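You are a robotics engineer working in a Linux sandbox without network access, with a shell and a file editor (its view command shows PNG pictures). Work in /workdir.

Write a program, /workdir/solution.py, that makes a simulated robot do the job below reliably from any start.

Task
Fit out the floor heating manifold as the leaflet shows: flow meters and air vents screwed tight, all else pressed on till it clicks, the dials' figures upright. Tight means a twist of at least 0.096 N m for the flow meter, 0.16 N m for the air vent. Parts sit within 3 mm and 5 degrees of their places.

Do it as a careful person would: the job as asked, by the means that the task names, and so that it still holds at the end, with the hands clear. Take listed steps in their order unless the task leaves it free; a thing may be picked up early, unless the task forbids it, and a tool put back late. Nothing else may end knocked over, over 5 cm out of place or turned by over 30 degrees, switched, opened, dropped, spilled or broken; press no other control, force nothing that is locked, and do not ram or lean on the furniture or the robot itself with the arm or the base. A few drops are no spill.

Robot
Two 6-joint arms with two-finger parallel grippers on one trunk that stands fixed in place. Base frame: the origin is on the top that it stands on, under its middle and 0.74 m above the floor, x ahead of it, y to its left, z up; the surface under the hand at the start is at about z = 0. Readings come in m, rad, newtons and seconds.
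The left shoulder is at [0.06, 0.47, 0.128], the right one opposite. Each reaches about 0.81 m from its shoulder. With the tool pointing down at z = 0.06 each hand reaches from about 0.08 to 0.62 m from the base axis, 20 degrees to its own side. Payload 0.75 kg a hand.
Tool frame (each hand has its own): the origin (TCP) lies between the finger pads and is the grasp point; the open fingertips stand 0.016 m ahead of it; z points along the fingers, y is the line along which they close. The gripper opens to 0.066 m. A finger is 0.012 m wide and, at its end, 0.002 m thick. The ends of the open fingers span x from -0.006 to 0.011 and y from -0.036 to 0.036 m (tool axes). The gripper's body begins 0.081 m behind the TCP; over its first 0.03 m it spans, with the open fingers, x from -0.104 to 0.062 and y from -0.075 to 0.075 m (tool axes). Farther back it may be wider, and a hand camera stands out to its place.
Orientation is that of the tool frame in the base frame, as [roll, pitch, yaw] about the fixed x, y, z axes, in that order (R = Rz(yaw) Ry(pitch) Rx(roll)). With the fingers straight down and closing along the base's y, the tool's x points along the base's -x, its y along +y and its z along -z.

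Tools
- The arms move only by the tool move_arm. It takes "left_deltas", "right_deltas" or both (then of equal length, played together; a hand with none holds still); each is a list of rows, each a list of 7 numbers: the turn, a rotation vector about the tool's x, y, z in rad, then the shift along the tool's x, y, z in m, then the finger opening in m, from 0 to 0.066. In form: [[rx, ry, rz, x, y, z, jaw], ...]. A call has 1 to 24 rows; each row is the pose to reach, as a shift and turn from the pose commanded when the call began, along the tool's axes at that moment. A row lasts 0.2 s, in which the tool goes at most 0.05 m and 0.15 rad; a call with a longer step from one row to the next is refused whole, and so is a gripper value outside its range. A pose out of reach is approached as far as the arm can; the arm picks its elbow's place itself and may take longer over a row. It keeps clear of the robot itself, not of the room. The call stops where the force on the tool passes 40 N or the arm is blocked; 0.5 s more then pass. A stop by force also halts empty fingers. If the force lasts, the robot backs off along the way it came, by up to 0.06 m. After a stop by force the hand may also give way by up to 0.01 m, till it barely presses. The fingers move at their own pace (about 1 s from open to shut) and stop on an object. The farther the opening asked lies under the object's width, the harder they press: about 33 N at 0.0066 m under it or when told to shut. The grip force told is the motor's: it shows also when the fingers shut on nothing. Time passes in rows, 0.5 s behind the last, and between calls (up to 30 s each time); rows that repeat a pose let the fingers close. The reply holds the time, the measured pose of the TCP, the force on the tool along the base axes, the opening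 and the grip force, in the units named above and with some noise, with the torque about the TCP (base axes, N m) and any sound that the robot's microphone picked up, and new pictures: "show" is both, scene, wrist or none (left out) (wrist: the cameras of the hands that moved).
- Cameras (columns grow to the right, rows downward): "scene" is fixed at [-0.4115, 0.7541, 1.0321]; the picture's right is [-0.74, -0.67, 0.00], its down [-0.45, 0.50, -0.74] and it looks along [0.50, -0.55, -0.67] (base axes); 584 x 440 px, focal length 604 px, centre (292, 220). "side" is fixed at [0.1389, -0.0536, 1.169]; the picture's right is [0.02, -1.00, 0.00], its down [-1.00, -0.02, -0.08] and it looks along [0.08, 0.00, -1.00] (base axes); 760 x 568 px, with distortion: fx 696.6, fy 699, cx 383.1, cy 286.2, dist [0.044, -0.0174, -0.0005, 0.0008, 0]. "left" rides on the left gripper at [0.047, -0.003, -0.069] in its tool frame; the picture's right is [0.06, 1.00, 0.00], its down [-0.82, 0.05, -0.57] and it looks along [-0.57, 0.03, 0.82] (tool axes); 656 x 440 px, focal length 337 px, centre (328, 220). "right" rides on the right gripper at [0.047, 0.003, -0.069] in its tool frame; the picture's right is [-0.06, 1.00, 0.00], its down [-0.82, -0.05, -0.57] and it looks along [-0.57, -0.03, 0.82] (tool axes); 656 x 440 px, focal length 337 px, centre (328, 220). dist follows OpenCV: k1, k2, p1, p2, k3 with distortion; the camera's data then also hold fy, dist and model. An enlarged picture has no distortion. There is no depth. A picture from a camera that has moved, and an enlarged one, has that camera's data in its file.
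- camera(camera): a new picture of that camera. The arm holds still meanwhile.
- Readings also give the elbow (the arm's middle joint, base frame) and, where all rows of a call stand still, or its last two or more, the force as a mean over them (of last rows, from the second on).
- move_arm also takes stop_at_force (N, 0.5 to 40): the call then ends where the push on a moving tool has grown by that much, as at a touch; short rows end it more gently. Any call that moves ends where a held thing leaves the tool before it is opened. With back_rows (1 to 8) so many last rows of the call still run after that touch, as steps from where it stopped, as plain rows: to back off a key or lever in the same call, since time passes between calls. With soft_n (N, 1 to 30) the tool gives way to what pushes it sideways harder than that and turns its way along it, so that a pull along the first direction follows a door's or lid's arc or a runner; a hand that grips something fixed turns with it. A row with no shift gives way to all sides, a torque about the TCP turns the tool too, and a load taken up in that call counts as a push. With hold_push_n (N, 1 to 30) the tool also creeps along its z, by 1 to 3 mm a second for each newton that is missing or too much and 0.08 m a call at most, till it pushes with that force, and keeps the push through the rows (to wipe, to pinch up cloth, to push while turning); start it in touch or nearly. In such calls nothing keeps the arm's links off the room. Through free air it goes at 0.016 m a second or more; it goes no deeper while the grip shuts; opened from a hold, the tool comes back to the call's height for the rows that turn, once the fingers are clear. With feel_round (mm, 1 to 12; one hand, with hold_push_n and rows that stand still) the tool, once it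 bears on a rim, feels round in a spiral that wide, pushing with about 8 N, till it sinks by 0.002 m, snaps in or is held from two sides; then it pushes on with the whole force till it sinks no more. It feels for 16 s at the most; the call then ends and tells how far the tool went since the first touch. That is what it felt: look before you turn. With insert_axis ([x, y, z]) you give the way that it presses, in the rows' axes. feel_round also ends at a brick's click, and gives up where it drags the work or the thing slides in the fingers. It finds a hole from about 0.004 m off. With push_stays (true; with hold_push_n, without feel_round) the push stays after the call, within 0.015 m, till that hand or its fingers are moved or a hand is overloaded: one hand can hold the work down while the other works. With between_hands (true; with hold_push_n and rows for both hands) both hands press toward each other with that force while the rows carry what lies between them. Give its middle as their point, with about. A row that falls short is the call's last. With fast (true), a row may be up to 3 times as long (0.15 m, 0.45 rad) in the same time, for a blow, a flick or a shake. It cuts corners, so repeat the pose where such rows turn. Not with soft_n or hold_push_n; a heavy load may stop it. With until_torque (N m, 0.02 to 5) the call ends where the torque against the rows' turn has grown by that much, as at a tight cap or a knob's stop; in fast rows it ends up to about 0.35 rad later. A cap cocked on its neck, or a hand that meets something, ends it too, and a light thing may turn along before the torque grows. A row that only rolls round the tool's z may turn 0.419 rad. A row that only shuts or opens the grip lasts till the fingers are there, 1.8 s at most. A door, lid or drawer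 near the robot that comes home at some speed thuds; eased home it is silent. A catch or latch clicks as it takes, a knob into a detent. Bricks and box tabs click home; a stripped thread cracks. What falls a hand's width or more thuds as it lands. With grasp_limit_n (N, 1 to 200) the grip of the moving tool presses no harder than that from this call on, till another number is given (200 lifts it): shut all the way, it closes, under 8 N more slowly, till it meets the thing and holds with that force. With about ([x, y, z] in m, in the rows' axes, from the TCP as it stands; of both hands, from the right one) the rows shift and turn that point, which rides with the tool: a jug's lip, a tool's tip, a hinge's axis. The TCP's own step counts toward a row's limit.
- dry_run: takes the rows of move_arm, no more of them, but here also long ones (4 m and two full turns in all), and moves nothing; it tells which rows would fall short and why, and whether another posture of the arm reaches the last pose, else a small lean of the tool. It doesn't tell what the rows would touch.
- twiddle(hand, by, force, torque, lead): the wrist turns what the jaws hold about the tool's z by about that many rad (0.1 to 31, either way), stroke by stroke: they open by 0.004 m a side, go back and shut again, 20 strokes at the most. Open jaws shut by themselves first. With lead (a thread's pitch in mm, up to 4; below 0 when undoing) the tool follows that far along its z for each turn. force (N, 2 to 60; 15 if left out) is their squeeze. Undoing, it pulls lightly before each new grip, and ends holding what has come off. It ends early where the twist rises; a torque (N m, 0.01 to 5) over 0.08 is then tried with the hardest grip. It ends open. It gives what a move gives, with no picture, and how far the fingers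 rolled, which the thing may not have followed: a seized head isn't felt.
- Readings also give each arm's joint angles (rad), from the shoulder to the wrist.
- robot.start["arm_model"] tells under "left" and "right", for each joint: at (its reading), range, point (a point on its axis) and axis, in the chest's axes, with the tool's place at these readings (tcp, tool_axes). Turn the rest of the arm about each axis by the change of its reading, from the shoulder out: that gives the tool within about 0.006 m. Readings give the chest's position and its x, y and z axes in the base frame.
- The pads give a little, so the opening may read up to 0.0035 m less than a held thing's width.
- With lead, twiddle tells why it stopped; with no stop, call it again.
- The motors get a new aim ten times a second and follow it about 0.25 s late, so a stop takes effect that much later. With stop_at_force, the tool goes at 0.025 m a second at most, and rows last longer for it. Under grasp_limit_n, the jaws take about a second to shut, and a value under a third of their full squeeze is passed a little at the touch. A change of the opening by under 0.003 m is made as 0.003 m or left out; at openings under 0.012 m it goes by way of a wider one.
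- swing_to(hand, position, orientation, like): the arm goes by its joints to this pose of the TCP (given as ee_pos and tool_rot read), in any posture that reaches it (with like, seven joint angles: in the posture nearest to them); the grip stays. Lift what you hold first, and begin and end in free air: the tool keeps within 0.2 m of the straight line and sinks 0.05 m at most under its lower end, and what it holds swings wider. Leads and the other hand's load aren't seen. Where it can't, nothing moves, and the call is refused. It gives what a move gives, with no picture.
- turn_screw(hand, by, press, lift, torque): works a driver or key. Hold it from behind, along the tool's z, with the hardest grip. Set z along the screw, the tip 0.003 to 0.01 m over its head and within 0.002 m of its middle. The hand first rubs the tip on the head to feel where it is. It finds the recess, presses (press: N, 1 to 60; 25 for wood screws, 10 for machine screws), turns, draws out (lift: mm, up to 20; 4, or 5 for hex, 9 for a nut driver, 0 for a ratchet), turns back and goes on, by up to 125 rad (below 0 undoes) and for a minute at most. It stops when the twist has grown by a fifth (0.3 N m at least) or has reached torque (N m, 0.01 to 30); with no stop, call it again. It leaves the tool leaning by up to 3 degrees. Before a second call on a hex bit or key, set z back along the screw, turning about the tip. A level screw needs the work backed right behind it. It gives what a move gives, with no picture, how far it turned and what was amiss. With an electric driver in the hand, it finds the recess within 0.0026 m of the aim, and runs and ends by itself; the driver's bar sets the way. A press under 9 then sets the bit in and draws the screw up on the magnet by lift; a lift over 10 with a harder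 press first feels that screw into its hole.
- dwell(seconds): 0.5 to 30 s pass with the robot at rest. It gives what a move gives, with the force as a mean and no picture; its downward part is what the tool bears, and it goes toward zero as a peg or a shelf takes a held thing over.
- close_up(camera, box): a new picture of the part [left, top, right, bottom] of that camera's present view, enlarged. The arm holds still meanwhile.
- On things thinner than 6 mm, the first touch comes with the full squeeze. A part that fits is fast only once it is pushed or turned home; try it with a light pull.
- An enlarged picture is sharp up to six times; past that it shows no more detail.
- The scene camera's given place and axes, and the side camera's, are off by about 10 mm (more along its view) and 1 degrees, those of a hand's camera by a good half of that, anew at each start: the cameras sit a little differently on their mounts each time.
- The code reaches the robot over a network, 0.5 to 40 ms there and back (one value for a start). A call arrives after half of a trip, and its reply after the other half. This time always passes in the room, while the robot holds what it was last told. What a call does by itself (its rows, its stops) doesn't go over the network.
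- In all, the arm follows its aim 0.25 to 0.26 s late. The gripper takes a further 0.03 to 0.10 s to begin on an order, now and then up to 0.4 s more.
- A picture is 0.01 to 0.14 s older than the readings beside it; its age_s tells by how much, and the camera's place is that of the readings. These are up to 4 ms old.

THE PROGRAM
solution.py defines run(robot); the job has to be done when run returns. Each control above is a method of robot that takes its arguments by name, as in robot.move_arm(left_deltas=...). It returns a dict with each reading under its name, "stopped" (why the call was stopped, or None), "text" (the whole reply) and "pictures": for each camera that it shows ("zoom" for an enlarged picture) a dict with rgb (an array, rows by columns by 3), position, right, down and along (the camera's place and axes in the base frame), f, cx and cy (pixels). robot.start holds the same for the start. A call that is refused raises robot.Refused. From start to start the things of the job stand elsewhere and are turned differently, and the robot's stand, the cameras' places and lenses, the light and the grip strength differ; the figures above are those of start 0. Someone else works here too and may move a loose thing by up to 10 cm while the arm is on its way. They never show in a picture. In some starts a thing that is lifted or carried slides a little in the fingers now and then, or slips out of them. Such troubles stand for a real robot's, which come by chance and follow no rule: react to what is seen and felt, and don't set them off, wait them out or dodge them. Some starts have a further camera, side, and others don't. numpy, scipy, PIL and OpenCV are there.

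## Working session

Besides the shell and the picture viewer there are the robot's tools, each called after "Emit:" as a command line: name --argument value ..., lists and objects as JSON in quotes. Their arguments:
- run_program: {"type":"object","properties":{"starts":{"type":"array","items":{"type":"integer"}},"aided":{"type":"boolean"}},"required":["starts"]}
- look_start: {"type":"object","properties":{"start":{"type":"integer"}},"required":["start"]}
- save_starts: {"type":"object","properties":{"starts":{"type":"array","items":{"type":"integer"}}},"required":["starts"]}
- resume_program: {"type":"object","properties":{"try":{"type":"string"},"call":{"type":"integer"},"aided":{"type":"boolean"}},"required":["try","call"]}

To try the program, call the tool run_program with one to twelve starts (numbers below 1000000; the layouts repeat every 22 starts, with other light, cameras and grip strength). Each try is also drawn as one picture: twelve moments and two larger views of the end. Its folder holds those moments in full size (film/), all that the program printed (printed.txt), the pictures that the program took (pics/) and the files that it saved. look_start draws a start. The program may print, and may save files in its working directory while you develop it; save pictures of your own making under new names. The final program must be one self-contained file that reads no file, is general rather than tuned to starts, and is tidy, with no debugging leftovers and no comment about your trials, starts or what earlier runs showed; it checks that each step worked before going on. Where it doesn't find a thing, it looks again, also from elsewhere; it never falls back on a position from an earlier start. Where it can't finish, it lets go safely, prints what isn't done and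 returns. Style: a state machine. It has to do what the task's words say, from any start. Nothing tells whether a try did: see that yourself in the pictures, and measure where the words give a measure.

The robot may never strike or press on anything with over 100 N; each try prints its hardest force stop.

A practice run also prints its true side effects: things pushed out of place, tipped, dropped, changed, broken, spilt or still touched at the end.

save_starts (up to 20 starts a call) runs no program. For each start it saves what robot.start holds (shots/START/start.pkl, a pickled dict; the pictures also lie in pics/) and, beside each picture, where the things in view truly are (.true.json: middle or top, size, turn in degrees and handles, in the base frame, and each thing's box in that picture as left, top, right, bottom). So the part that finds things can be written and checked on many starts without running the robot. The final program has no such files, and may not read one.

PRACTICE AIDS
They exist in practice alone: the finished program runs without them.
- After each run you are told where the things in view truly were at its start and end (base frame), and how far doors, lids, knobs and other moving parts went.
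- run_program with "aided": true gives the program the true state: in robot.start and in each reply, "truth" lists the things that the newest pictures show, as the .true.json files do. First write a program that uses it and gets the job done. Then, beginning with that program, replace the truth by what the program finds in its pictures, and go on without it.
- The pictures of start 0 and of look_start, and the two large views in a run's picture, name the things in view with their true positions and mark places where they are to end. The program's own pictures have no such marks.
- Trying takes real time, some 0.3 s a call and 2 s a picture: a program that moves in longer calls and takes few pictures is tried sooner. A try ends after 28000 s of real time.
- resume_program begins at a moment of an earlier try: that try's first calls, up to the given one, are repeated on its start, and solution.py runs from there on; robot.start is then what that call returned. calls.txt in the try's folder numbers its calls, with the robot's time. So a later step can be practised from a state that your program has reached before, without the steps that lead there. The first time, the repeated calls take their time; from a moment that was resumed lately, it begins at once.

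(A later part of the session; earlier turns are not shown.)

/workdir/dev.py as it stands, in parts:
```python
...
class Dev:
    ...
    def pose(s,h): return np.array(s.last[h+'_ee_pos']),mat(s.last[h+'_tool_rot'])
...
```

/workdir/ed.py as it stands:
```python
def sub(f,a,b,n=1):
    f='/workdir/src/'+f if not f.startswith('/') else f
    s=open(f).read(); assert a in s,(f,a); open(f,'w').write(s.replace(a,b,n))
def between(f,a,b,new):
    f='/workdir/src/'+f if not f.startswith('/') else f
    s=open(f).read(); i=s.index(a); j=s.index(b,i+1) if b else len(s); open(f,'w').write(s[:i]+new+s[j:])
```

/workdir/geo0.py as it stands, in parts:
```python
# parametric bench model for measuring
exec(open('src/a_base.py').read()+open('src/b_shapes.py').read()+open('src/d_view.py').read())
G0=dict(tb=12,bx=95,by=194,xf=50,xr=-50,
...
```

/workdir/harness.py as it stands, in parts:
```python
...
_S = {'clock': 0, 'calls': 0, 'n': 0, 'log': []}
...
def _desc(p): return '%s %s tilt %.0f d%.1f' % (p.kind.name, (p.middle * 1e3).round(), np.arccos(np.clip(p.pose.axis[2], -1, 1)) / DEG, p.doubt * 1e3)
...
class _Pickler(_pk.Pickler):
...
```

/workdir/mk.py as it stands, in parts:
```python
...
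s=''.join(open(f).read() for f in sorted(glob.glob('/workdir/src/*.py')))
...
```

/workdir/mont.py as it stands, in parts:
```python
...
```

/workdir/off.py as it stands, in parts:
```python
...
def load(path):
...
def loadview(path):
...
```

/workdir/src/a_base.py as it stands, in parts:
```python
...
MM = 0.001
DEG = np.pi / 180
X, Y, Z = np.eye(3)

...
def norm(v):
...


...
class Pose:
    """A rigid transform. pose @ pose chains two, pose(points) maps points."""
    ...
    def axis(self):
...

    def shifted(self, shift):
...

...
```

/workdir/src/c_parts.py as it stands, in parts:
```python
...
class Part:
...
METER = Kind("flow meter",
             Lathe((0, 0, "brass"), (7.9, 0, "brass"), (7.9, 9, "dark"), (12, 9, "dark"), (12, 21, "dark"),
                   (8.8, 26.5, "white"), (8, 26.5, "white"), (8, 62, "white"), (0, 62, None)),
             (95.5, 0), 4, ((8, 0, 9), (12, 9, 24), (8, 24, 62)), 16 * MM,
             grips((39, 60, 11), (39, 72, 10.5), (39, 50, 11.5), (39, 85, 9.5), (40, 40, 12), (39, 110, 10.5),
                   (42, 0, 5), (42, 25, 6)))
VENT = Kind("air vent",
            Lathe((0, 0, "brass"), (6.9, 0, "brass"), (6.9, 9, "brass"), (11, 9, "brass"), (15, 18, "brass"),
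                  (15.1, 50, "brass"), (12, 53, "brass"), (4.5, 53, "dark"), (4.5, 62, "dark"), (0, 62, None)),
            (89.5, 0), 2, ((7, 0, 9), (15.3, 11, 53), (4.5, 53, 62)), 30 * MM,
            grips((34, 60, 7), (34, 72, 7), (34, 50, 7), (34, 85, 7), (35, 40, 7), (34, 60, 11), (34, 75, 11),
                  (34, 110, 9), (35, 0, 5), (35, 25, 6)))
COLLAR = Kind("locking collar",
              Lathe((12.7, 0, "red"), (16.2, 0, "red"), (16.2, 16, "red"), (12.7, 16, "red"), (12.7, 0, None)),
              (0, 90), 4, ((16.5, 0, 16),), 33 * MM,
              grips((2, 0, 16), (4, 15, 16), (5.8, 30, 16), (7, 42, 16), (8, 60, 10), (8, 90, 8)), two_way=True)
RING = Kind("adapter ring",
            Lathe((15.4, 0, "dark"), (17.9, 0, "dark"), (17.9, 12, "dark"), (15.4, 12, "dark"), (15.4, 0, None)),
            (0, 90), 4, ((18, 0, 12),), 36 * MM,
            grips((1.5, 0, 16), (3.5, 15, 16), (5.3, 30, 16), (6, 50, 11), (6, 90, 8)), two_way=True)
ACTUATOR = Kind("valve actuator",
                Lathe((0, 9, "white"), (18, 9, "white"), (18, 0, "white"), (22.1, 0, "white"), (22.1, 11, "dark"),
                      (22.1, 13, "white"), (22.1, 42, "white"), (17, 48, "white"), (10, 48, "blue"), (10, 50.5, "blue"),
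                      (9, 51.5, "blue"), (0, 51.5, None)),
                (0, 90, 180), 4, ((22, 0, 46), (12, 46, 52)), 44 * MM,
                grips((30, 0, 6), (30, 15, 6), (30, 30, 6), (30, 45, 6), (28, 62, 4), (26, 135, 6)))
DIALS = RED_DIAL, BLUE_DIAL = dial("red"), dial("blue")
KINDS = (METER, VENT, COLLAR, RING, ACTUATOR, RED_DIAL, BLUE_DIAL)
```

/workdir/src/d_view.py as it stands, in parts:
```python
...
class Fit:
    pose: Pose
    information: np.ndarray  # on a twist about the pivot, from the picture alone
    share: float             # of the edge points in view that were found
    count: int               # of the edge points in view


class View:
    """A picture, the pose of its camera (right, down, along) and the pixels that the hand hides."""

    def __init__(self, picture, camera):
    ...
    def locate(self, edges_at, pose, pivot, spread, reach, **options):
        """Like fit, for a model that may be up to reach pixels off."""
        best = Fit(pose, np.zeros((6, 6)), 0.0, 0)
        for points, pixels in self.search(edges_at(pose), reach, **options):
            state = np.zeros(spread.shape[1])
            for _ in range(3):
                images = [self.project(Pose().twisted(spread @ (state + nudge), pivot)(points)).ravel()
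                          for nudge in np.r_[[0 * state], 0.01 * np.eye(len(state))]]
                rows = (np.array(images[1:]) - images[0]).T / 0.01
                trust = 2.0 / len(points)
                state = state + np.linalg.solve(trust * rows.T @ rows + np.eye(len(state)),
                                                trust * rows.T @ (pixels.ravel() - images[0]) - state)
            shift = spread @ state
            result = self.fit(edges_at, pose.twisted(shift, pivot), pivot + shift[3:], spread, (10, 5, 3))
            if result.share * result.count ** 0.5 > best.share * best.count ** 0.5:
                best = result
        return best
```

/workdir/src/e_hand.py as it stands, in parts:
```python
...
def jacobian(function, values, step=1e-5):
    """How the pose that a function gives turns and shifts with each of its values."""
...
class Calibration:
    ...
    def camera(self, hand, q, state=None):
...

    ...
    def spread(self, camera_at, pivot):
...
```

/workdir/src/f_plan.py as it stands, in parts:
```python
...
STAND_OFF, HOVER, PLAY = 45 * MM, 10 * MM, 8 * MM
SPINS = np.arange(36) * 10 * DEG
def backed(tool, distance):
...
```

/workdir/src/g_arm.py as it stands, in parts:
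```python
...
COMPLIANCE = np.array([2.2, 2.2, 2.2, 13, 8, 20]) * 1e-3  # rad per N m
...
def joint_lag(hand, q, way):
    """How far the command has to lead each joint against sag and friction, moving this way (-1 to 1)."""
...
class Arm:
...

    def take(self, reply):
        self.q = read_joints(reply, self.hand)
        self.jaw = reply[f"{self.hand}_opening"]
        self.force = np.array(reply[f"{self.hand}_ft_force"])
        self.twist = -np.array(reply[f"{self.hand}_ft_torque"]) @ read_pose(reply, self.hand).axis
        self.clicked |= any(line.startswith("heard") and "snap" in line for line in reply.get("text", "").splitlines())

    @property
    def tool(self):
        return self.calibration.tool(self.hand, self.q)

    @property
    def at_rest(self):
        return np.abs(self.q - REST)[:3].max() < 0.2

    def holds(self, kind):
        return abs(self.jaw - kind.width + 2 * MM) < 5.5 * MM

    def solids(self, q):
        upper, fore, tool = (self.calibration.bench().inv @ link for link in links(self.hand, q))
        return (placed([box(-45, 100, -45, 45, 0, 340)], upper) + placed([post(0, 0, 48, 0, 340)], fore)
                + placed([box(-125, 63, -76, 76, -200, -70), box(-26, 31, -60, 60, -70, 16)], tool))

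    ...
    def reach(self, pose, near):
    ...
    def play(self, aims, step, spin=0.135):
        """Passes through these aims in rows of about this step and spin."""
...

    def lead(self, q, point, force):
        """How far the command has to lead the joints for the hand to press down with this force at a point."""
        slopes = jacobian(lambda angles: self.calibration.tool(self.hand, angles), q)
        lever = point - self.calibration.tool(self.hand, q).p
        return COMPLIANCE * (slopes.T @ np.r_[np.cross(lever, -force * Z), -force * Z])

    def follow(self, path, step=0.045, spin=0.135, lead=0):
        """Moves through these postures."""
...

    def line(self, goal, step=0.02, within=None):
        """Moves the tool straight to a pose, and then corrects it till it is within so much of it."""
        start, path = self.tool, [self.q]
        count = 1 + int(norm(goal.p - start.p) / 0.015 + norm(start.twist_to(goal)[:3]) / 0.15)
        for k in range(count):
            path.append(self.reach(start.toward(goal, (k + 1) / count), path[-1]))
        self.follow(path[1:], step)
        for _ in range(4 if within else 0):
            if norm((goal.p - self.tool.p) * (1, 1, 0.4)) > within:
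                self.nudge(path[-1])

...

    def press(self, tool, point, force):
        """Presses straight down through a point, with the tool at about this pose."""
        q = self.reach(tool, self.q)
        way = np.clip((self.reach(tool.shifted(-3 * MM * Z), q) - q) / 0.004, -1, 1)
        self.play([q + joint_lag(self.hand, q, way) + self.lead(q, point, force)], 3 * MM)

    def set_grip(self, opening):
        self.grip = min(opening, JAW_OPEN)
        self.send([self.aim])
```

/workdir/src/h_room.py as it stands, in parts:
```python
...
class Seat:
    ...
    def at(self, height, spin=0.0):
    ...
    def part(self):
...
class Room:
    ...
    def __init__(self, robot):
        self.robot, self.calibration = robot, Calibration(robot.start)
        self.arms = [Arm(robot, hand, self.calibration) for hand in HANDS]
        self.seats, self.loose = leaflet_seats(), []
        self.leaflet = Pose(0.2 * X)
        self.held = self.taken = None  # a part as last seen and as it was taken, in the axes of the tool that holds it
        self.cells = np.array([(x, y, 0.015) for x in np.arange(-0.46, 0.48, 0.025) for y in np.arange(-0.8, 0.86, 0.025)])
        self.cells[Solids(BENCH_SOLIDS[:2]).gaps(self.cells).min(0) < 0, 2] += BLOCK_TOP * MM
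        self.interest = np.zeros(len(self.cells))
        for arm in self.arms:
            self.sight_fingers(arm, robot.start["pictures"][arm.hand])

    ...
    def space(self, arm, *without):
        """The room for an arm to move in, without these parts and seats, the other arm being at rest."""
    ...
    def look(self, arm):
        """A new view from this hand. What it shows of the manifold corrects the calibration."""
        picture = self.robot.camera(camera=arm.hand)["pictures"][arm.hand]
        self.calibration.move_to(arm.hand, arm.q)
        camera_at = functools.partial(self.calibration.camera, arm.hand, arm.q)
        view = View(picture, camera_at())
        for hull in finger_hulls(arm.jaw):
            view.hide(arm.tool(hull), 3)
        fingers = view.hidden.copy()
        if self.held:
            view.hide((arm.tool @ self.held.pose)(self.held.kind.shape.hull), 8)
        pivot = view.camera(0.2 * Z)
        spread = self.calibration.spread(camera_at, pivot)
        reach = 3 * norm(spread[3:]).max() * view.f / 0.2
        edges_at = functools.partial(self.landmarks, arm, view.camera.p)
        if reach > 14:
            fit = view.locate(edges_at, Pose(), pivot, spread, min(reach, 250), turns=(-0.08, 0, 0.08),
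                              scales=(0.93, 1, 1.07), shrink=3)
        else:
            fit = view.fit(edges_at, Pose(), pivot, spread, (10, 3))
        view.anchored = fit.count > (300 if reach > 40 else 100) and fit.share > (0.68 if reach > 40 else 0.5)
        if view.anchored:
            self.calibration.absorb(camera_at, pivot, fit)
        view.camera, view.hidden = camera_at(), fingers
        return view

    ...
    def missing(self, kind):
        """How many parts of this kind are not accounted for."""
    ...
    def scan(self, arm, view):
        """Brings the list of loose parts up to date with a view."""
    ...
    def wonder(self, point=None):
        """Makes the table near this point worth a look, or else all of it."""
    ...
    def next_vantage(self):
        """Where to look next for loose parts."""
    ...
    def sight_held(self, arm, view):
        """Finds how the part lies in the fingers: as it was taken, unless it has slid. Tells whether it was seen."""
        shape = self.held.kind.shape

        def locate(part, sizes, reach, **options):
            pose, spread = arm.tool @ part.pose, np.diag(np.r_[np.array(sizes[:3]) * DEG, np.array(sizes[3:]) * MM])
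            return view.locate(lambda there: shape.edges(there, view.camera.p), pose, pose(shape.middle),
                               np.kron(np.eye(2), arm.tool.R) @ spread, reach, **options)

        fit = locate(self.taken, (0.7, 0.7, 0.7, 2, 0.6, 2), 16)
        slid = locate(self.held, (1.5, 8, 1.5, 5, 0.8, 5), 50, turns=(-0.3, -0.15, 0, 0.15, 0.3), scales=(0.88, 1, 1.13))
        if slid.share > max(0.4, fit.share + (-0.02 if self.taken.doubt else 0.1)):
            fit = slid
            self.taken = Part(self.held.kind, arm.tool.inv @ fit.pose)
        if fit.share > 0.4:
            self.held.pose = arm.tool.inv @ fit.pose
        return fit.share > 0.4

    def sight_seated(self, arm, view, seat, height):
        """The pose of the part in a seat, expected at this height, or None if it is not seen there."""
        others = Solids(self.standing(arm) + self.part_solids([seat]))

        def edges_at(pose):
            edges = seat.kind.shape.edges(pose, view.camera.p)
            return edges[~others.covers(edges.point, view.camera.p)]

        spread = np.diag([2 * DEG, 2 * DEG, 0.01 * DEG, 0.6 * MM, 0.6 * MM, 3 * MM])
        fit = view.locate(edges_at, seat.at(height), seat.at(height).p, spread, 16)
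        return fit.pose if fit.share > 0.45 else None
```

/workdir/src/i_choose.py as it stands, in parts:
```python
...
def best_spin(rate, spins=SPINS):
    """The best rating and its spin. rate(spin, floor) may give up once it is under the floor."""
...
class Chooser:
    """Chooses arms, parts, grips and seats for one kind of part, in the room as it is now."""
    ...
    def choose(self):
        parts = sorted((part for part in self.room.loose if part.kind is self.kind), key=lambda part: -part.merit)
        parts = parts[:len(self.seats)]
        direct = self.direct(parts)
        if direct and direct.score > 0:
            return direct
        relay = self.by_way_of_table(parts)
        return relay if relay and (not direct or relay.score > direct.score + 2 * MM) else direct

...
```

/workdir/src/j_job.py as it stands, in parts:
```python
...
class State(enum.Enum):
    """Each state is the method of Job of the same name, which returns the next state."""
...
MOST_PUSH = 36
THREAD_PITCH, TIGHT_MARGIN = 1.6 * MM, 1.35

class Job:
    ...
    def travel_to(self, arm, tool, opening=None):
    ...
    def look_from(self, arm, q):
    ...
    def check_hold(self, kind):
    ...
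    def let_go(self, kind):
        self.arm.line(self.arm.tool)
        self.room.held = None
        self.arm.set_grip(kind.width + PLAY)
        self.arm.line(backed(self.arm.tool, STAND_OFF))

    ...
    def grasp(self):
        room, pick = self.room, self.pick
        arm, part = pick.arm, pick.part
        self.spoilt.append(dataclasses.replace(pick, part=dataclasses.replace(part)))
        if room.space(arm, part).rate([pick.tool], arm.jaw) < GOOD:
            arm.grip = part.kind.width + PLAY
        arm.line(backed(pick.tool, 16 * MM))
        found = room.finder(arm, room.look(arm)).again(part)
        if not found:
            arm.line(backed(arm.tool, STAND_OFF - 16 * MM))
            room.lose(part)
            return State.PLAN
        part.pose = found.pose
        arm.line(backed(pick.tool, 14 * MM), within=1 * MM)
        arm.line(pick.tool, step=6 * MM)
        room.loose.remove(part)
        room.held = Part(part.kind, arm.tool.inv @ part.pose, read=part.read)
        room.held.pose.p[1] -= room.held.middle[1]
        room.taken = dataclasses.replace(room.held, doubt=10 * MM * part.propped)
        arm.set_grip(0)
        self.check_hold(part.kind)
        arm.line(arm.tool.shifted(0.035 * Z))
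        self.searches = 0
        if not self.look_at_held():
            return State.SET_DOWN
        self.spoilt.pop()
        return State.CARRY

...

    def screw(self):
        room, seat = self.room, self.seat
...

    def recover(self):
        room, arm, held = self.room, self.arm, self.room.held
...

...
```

View /workdir/v/a.png

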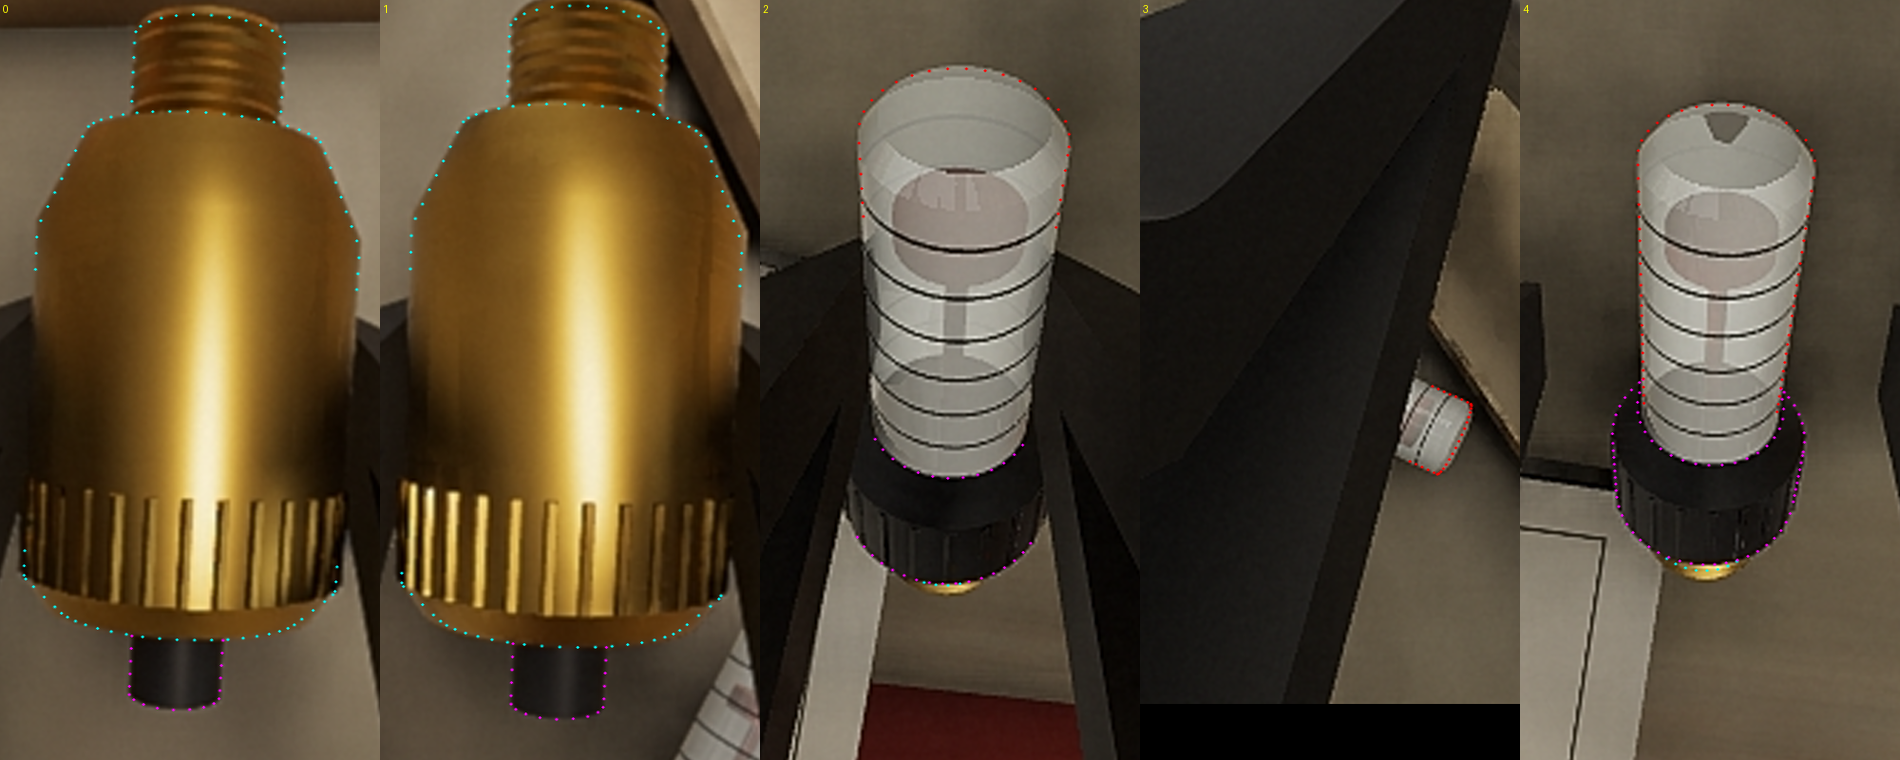

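```bash
cd /workdir; cat > e1.py <<'EOF'
from ed import *
sub('c_parts.py','''(8, 26.5, "white"), (8, 62, "white"), (0, 62, None)),''','''(8.2, 26.5, "white"), (8.2, 59, "white"), (6.2, 62, "white"), (0, 62, None)),''')
EOF
python3 e1.py; cat > t30.py <<'EOF'
exec(open('off.py').read())
job=load(sys.argv[1]); room=job.room; kind=KINDS[int(sys.argv[2])]
print(room.calibration.state[:4]*1e3, room.leaflet.p*1e3)
ch=Chooser(room,kind)
for arm in room.arms:
  for gi,g in enumerate(kind.grips):
    row=[]
    for seat in ch.seats:
        sc,sp=best_spin(functools.partial(ch.rate_put,arm,seat,g)); row.append('%5.1f'%(sc*1e3) if sp is not None else '    -')
    row.append('|')
    for p in room.loose:
        if p.kind is kind:
            sc,sp=best_spin(functools.partial(ch.rate_pick,arm,p,g)); row.append('%5.1f'%(sc*1e3) if sp is not None else '    -')
    if any(r.strip() not in '-|' for r in row): print(arm.hand[0],'%4.0f'%(np.arctan2(-g.axis[0],-g.axis[2])/DEG),*row)
print([_desc(p) for p in room.loose if p.kind is kind])
EOF
python3 t30.py runs/021_start16/j0106.pk 0
cat > t42.py <<'EOF'
exec(open('off.py').read())
job=load('runs/021_start62/j0000.pk'); room=job.room; arm=room.arms[1]; C=room.calibration
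for f in sorted(_g.glob('runs/021_start62/v*.pk'))[:6]:
    v,d=loadview(f); arm.q=d['q']; at=functools.partial(C.camera,'right',arm.q); v.camera=at()
    pivot=v.camera(0.2*Z); spread=C.spread(at,pivot); reach=3*norm(spread[3:]).max()*v.f/0.2
    E=functools.partial(room.landmarks,arm,v.camera.p); t=time.time()
    fit=v.locate(E,Pose(),pivot,spread,min(reach,250),turns=(-.08,0,.08),scales=(.93,1,1.07),shrink=3)
    print(f[-8:],reach,'%.2f %d'%(fit.share,fit.count),fit.pose.p*1e3,'%.1fs'%(time.time()-t))
    for o in ((-.06,-.06),(-.06,0),(0,-.06),(.06,.06)):
        fit=v.locate(E,Pose([*o,0]),pivot,spread,120,turns=(-.08,0,.08),scales=(.93,1,1.07),shrink=3); print('   ',o,'%.2f %d'%(fit.share,fit.count),fit.pose.p*1e3)
EOF
python3 t42.py; python3 - <<'EOF'
exec(open('/workdir/off.py').read())
for f in sorted(_g.glob('/workdir/runs/02[01]*/')):
    j=load(sorted(_g.glob(f+'j*.pk'))[-1]); print(f[-8:-1],j.room.calibration.state[:4]*1e3,end=' ')
EOF
```

```text
[269.8 -23.   -0.   -0.6] [224.7  -2.7   0. ]
l  -60   5.2 |     -     -  -0.3
l   60   5.3 |     -     -     -
l  -72   5.1 |     -     -   5.9
l   72   5.2 |     -     -  -0.9
l  -50   5.3 |     -     -     -
l   50   5.4 |     -     -     -
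l  -85   5.0 |     -     -   6.0
l   85   1.5 |     -     -   5.6
l  -40   5.8 |     -     -     -
l   40   5.5 |     -     -     -
l -110     - |     -     -   5.9
l  110     - |     -     -   5.5
l  -25   6.0 |     -     -     -
l   25   5.6 |     -     -     -
r  -60   5.3 |     -     -     -
r   60   5.3 |     -     -     -
r  -72  -1.4 |     -     -     -
r   72   1.7 |     -     -     -
r  -50   5.3 |     -     -     -
r   50   5.4 |     -     -     -
r  -85  -1.6 |     -     -     -
r   85  -3.3 |     -     -     -
r  -40   5.5 |     -     -     -
r   40   5.5 |     -     -     -
r  -25   6.0 |     -     -     -
r   25   5.6 |     -     -     -
['flow meter [119. -45.  11.] tilt 96 d5.5', 'flow meter [110. 189.  11.] tilt 96 d7.6', 'flow meter [207. 400.  11.] tilt 96 d9.3']
v0005.pk 414.35923982706726 0.43 672 [-81.3   3.6   2. ] 0.3s
    (-0.06, -0.06) 0.87 768 [-81.2 -55.8   3.7]
    (-0.06, 0) 0.87 771 [-81.2 -55.9   3.7]
    (0, -0.06) 0.49 679 [-79.9  -2.6   4.6]
    (0.06, 0.06) 0.21 877 [ 31.2 -11.7 -17.9]
v0007.pk 411.65207103346404 0.22 528 [44.6 -8.8  2.6] 0.3s
    (-0.06, -0.06) 0.86 577 [-72.5 -53.1   9.2]
    (-0.06, 0) 0.38 702 [-69.5  -8.7   9.7]
    (0, -0.06) 0.24 443 [ 40.6 -42.4   9.5]
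    (0.06, 0.06) 0.16 623 [ 18.4 -10.8 -21.8]
v0009.pk 415.2906878620961 0.26 197 [-73.8 -70.5  -9.1] 0.4s
    (-0.06, -0.06) 0.69 127 [-71.  -52.1  12. ]
    (-0.06, 0) 0.75 86 [-65.7  -0.1 -10.8]
    (0, -0.06) 0.28 189 [ -85.  -106.1   10.7]
    (0.06, 0.06) 0.20 247 [133.1   7.2  34.7]
v0011.pk 414.2215362295849 0.40 470 [-83.6  57.5  13.1] 0.3s
    (-0.06, -0.06) 0.87 698 [-77.5 -53.6   7.6]
    (-0.06, 0) 0.70 632 [-76.4  -5.   10.4]
    (0, -0.06) 0.40 612 [-81.3   6.3   7.9]
    (0.06, 0.06) 0.18 938 [ 34.1   1.8 -23.6]
v0013.pk 413.62145243973305 0.32 815 [-77.7  12.7  10. ] 0.3s
    (-0.06, -0.06) 0.83 855 [-71.5 -48.8  13.7]
    (-0.06, 0) 0.42 804 [-70.1  -6.5  14. ]
    (0, -0.06) 0.81 858 [-71.5 -48.3  13.2]
    (0.06, 0.06) 0.25 859 [-79.4  33.5 -37.6]
v0015.pk 413.014058557783 0.26 583 [-79.   47.9 -33.2] 0.3s
    (-0.06, -0.06) 0.86 393 [-81.4 -55.5   3.7]
    (-0.06, 0) 0.27 512 [-69.6 -21.    3.3]
    (0, -0.06) 0.26 422 [-84.8 -52.1 -19.8]
    (0.06, 0.06) 0.18 881 [ 26.3  53.1 -13.5]
start10 [330. -50.   0.   0.] start11 [330. -50.  -0.  -0.] start12 [330. -50.   0.   0.] start13 [330. -50.  -0.  -0.] start14 [330. -50.   0.   0.] start15 [330. -50.  -0.  -0.] _start2 [330. -50.   0.   0.] _start5 [330. -50.   0.   0.] _start6 [330. -50.  -0.  -0.] _start7 [330. -50.  -0.  -0.] _start9 [330. -50.  -0.  -0.] start16 [268.7 -22.9   0.   -3.5] start39 [306.8  29.2   0.3   2.1] start62 [ 270.7 -124.6    0.    -9.8] start85 [ 366.3 -118.2    0.4    6.6] 
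```

```bash
cd /workdir; cat > e1.py <<'EOF'
from ed import *
sub('h_room.py',"""            fit = view.locate(edges_at, Pose(), pivot, spread, min(reach, 250), turns=(-0.08, 0, 0.08),
                              scales=(0.93, 1, 1.07), shrink=3)
""","""            steps = (-1, 0, 1) if reach > 120 else (0,)
            starts = [Pose(np.array([x, y, 0]) * norm(spread[3:])) for x in steps for y in steps]
            fit = max((view.locate(edges_at, start, pivot, spread, min(reach, 140), turns=(-0.08, 0, 0.08),
                                   scales=(0.93, 1, 1.07), shrink=3) for start in starts), key=lambda fit: fit.worth)
""")
sub('h_room.py',"fit.share > (0.68 if reach > 40 else 0.5)","fit.share > (0.72 if reach > 40 else 0.5)")
sub('d_view.py',"""    count: int               # of the edge points in view
""","""    count: int               # of the edge points in view

    @property
    def worth(self):
        return self.share * self.count ** 0.4
""")
sub('d_view.py',"""            if result.share * result.count ** 0.5 > best.share * best.count ** 0.5:
                best = result
""","""            best = max(best, result, key=lambda fit: fit.worth)
""")
sub('i_choose.py',"parts = parts[:len(self.seats)]","parts = parts[:len(parts) + self.room.missing(self.kind)]")
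between('h_room.py',"        fit = locate(self.taken,","    def sight_seated(",'''        sure = self.taken.doubt == 0
        fit = locate(self.taken, (0.4, 0.4, 0.4, 0.3, 0.3, 0.3) if sure else (0.7, 0.7, 0.7, 2, 0.6, 2), 4 if sure else 16)
        slid = locate(self.held, (1.5, 8, 1.5, 5, 0.8, 5), 50, turns=(-0.3, -0.15, 0, 0.15, 0.3), scales=(0.88, 1, 1.13))
        if slid.share > fit.share + (-0.02 if self.taken.doubt > 5 * MM else 0.13):
            fit, sure = slid, False
        if fit.share < 0.4:
            return False
        self.held.pose = arm.tool.inv @ fit.pose
        if not sure:
            self.taken = Part(self.held.kind, self.held.pose)
        return True

''')
sub('j_job.py',"doubt=10 * MM * part.propped)","doubt=(10 if part.propped else 2) * MM)")
sub('h_room.py',"as last seen and as it was taken,","as last seen and as first seen,")
sub('h_room.py',"as it was taken, unless it has slid","as first seen, unless it has slid")
# strokes
between('g_arm.py',"    def lead(self","    def line(",'''    def follow(self, path, step=0.045, spin=0.135, way=0, lead=0):
        """Moves through these postures. way: how the joints that stay still are to lean on their friction."""
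        aims, before = [], self.q
        for q in path:
            way = np.clip(way + (q - before) / 0.004, -1, 1)
            lag = joint_lag(self.hand, q, way) + lead
            aims += [before + lag, q + lag]
            before = q
        self.play(aims, step, spin)

    def bearing_down(self, point, force):
        """The way and the lead with which the hand presses straight down through a point with about this force."""
        slopes = jacobian(lambda angles: self.calibration.tool(self.hand, angles), self.q)
        sinking = np.linalg.solve(slopes, np.r_[0, 0, 0, -3 * MM * Z])
        wrench = np.r_[np.cross(point - self.tool.p, -force * Z), -force * Z]
        return {"way": np.clip(sinking / 0.004, -1, 1), "lead": COMPLIANCE * (slopes.T @ wrench)}

''')
between('g_arm.py',"    def press(","    def set_grip",'''    def press(self, tool, point, force):
        q, bearing = self.reach(tool, self.q), self.bearing_down(point, force)
        self.play([q + joint_lag(self.hand, q, bearing["way"]) + bearing["lead"]], 3 * MM)

    def relax(self):
        """Stops pressing."""
        self.play([self.q + joint_lag(self.hand, self.q, 0)], 0.03)

''')
sub('j_job.py',"        self.arm.line(self.arm.tool)\n","        self.arm.relax()\n")
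between('j_job.py',"    def screw(","    def recover(",'''    def stroke(self, strokes, point, turned):
        """Grips the part in its seat and turns it once. Gives the angle turned and the twist at its end."""
        arm, path = self.arm, strokes.path
        arm.set_grip(0)
        self.check_hold(self.seat.kind)
        start, done = arm.q, 0
        while done < len(path) - 1:
            count = min(9 if turned + done * SPINS[1] < 1.7 * TURN else 5, len(path) - 1 - done)
            arm.follow(arm.q + path[done + 1:done + count + 1] - path[done], spin=strokes.spin, **arm.bearing_down(point, 3))
            done += count
            if arm.twist > TIGHT_MARGIN * self.seat.torque + WRIST_FRICTION:
                break
        twist = arm.twist
        arm.relax()
        arm.set_grip(self.seat.kind.width + 1.5 * PLAY)
        return done, twist

    def screw(self):
        room, seat = self.room, self.seat
        seat.tries += 1
        opening, point = seat.kind.width + 1.5 * PLAY, seat.at(seat.entered + 38 * MM).p
        strokes = max((room.space(arm, seat).strokes(point, opening) for arm in room.arms), key=lambda option: option.value)
        arm = strokes.arm
        if not strokes.postures:
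            return State.FINISH
        self.travel_to(arm, backed(strokes.tools[0], STAND_OFF), opening)
        pose = room.sight_seated(arm, room.look(arm), seat, seat.entered)
        turned = 0
        while turned < 6 * TURN and not seat.done:
            first = strokes.tools[0].shifted(-np.clip(THREAD_PITCH * (turned / TURN - 0.5), 0, seat.entered - seat.home) * Z)
            if norm((first.p - arm.tool.p) * (1, 1, 0.4)) > 1.3 * MM:
                arm.line(first, within=1 * MM)
            done, twist = self.stroke(strokes, point, turned)
            turned += done * SPINS[1]
            seat.done = turned > 1.7 * TURN and twist > TIGHT_MARGIN * seat.torque + WRIST_FRICTION
            if not seat.done:
                arm.follow(arm.q + strokes.path[done - 1::-1] - strokes.path[done], spin=max(strokes.spin, 0.25))
        arm.line(backed(arm.tool, STAND_OFF))
        pose = room.sight_seated(arm, room.look(arm), seat, seat.home)
        return State.PLAN

''')
sub('j_job.py',"THREAD_PITCH, TIGHT_MARGIN = 1.6 * MM, 1.35","THREAD_PITCH, TIGHT_MARGIN, WRIST_FRICTION = 1.6 * MM, 1.25, 0.04")
sub('a_base.py',"DEG = np.pi / 180\n","DEG, TURN = np.pi / 180, 2 * np.pi\n")
sub('f_plan.py','''    @property
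    def spin(self):''','''    @property
    def path(self):
        """The postures less the first. An upright hand only rolls."""
        path = np.array(self.postures) - self.postures[0]
        return path if self.lean else path * np.eye(6)[5]

    @property
    def spin(self):''')
EOF
python3 e1.py; cat > h_order.py <<'EOF'
_START=int(_os.getcwd().split('start')[-1])
_ORD={0:'survey',1:(VENT,),2:DIALS,3:(RING,ACTUATOR),4:None}[_START//22%5]
def _HOOK(job,state,nxt):
    room=job.room
    if state is State.LOCATE and _ORD=='survey' and nxt is State.PLAN:
        for k in range(14):
            if not any(room.missing(kind)>0 for kind in KINDS): break
            if room.interest.sum()<15: room.wonder()
            v=room.next_vantage()
            if v: room.scan(v[0],job.look_from(*v))
        with open('world.pk','wb') as f: _Pickler(f).dump((job,nxt,_S['calls']))
        return State.END
    if state is State.LOCATE:
        if _ORD: job.room.seats=[s for s in job.room.seats if s.kind in _ORD]
        else: job.room.seats=[s for s in job.room.seats if s.kind is METER][1:3]+[s for s in job.room.seats if s.kind is COLLAR][1:3]
        if _ORD and RING in _ORD: job.room.seats=[job.room.seats[i] for i in (0,3,4,7)]
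    if job.mishaps>3 or _S['clock']>450 or job.searches>8: return State.END
    return nxt
EOF
python3 mk.py h_order.py
```

```text
(no output)
```

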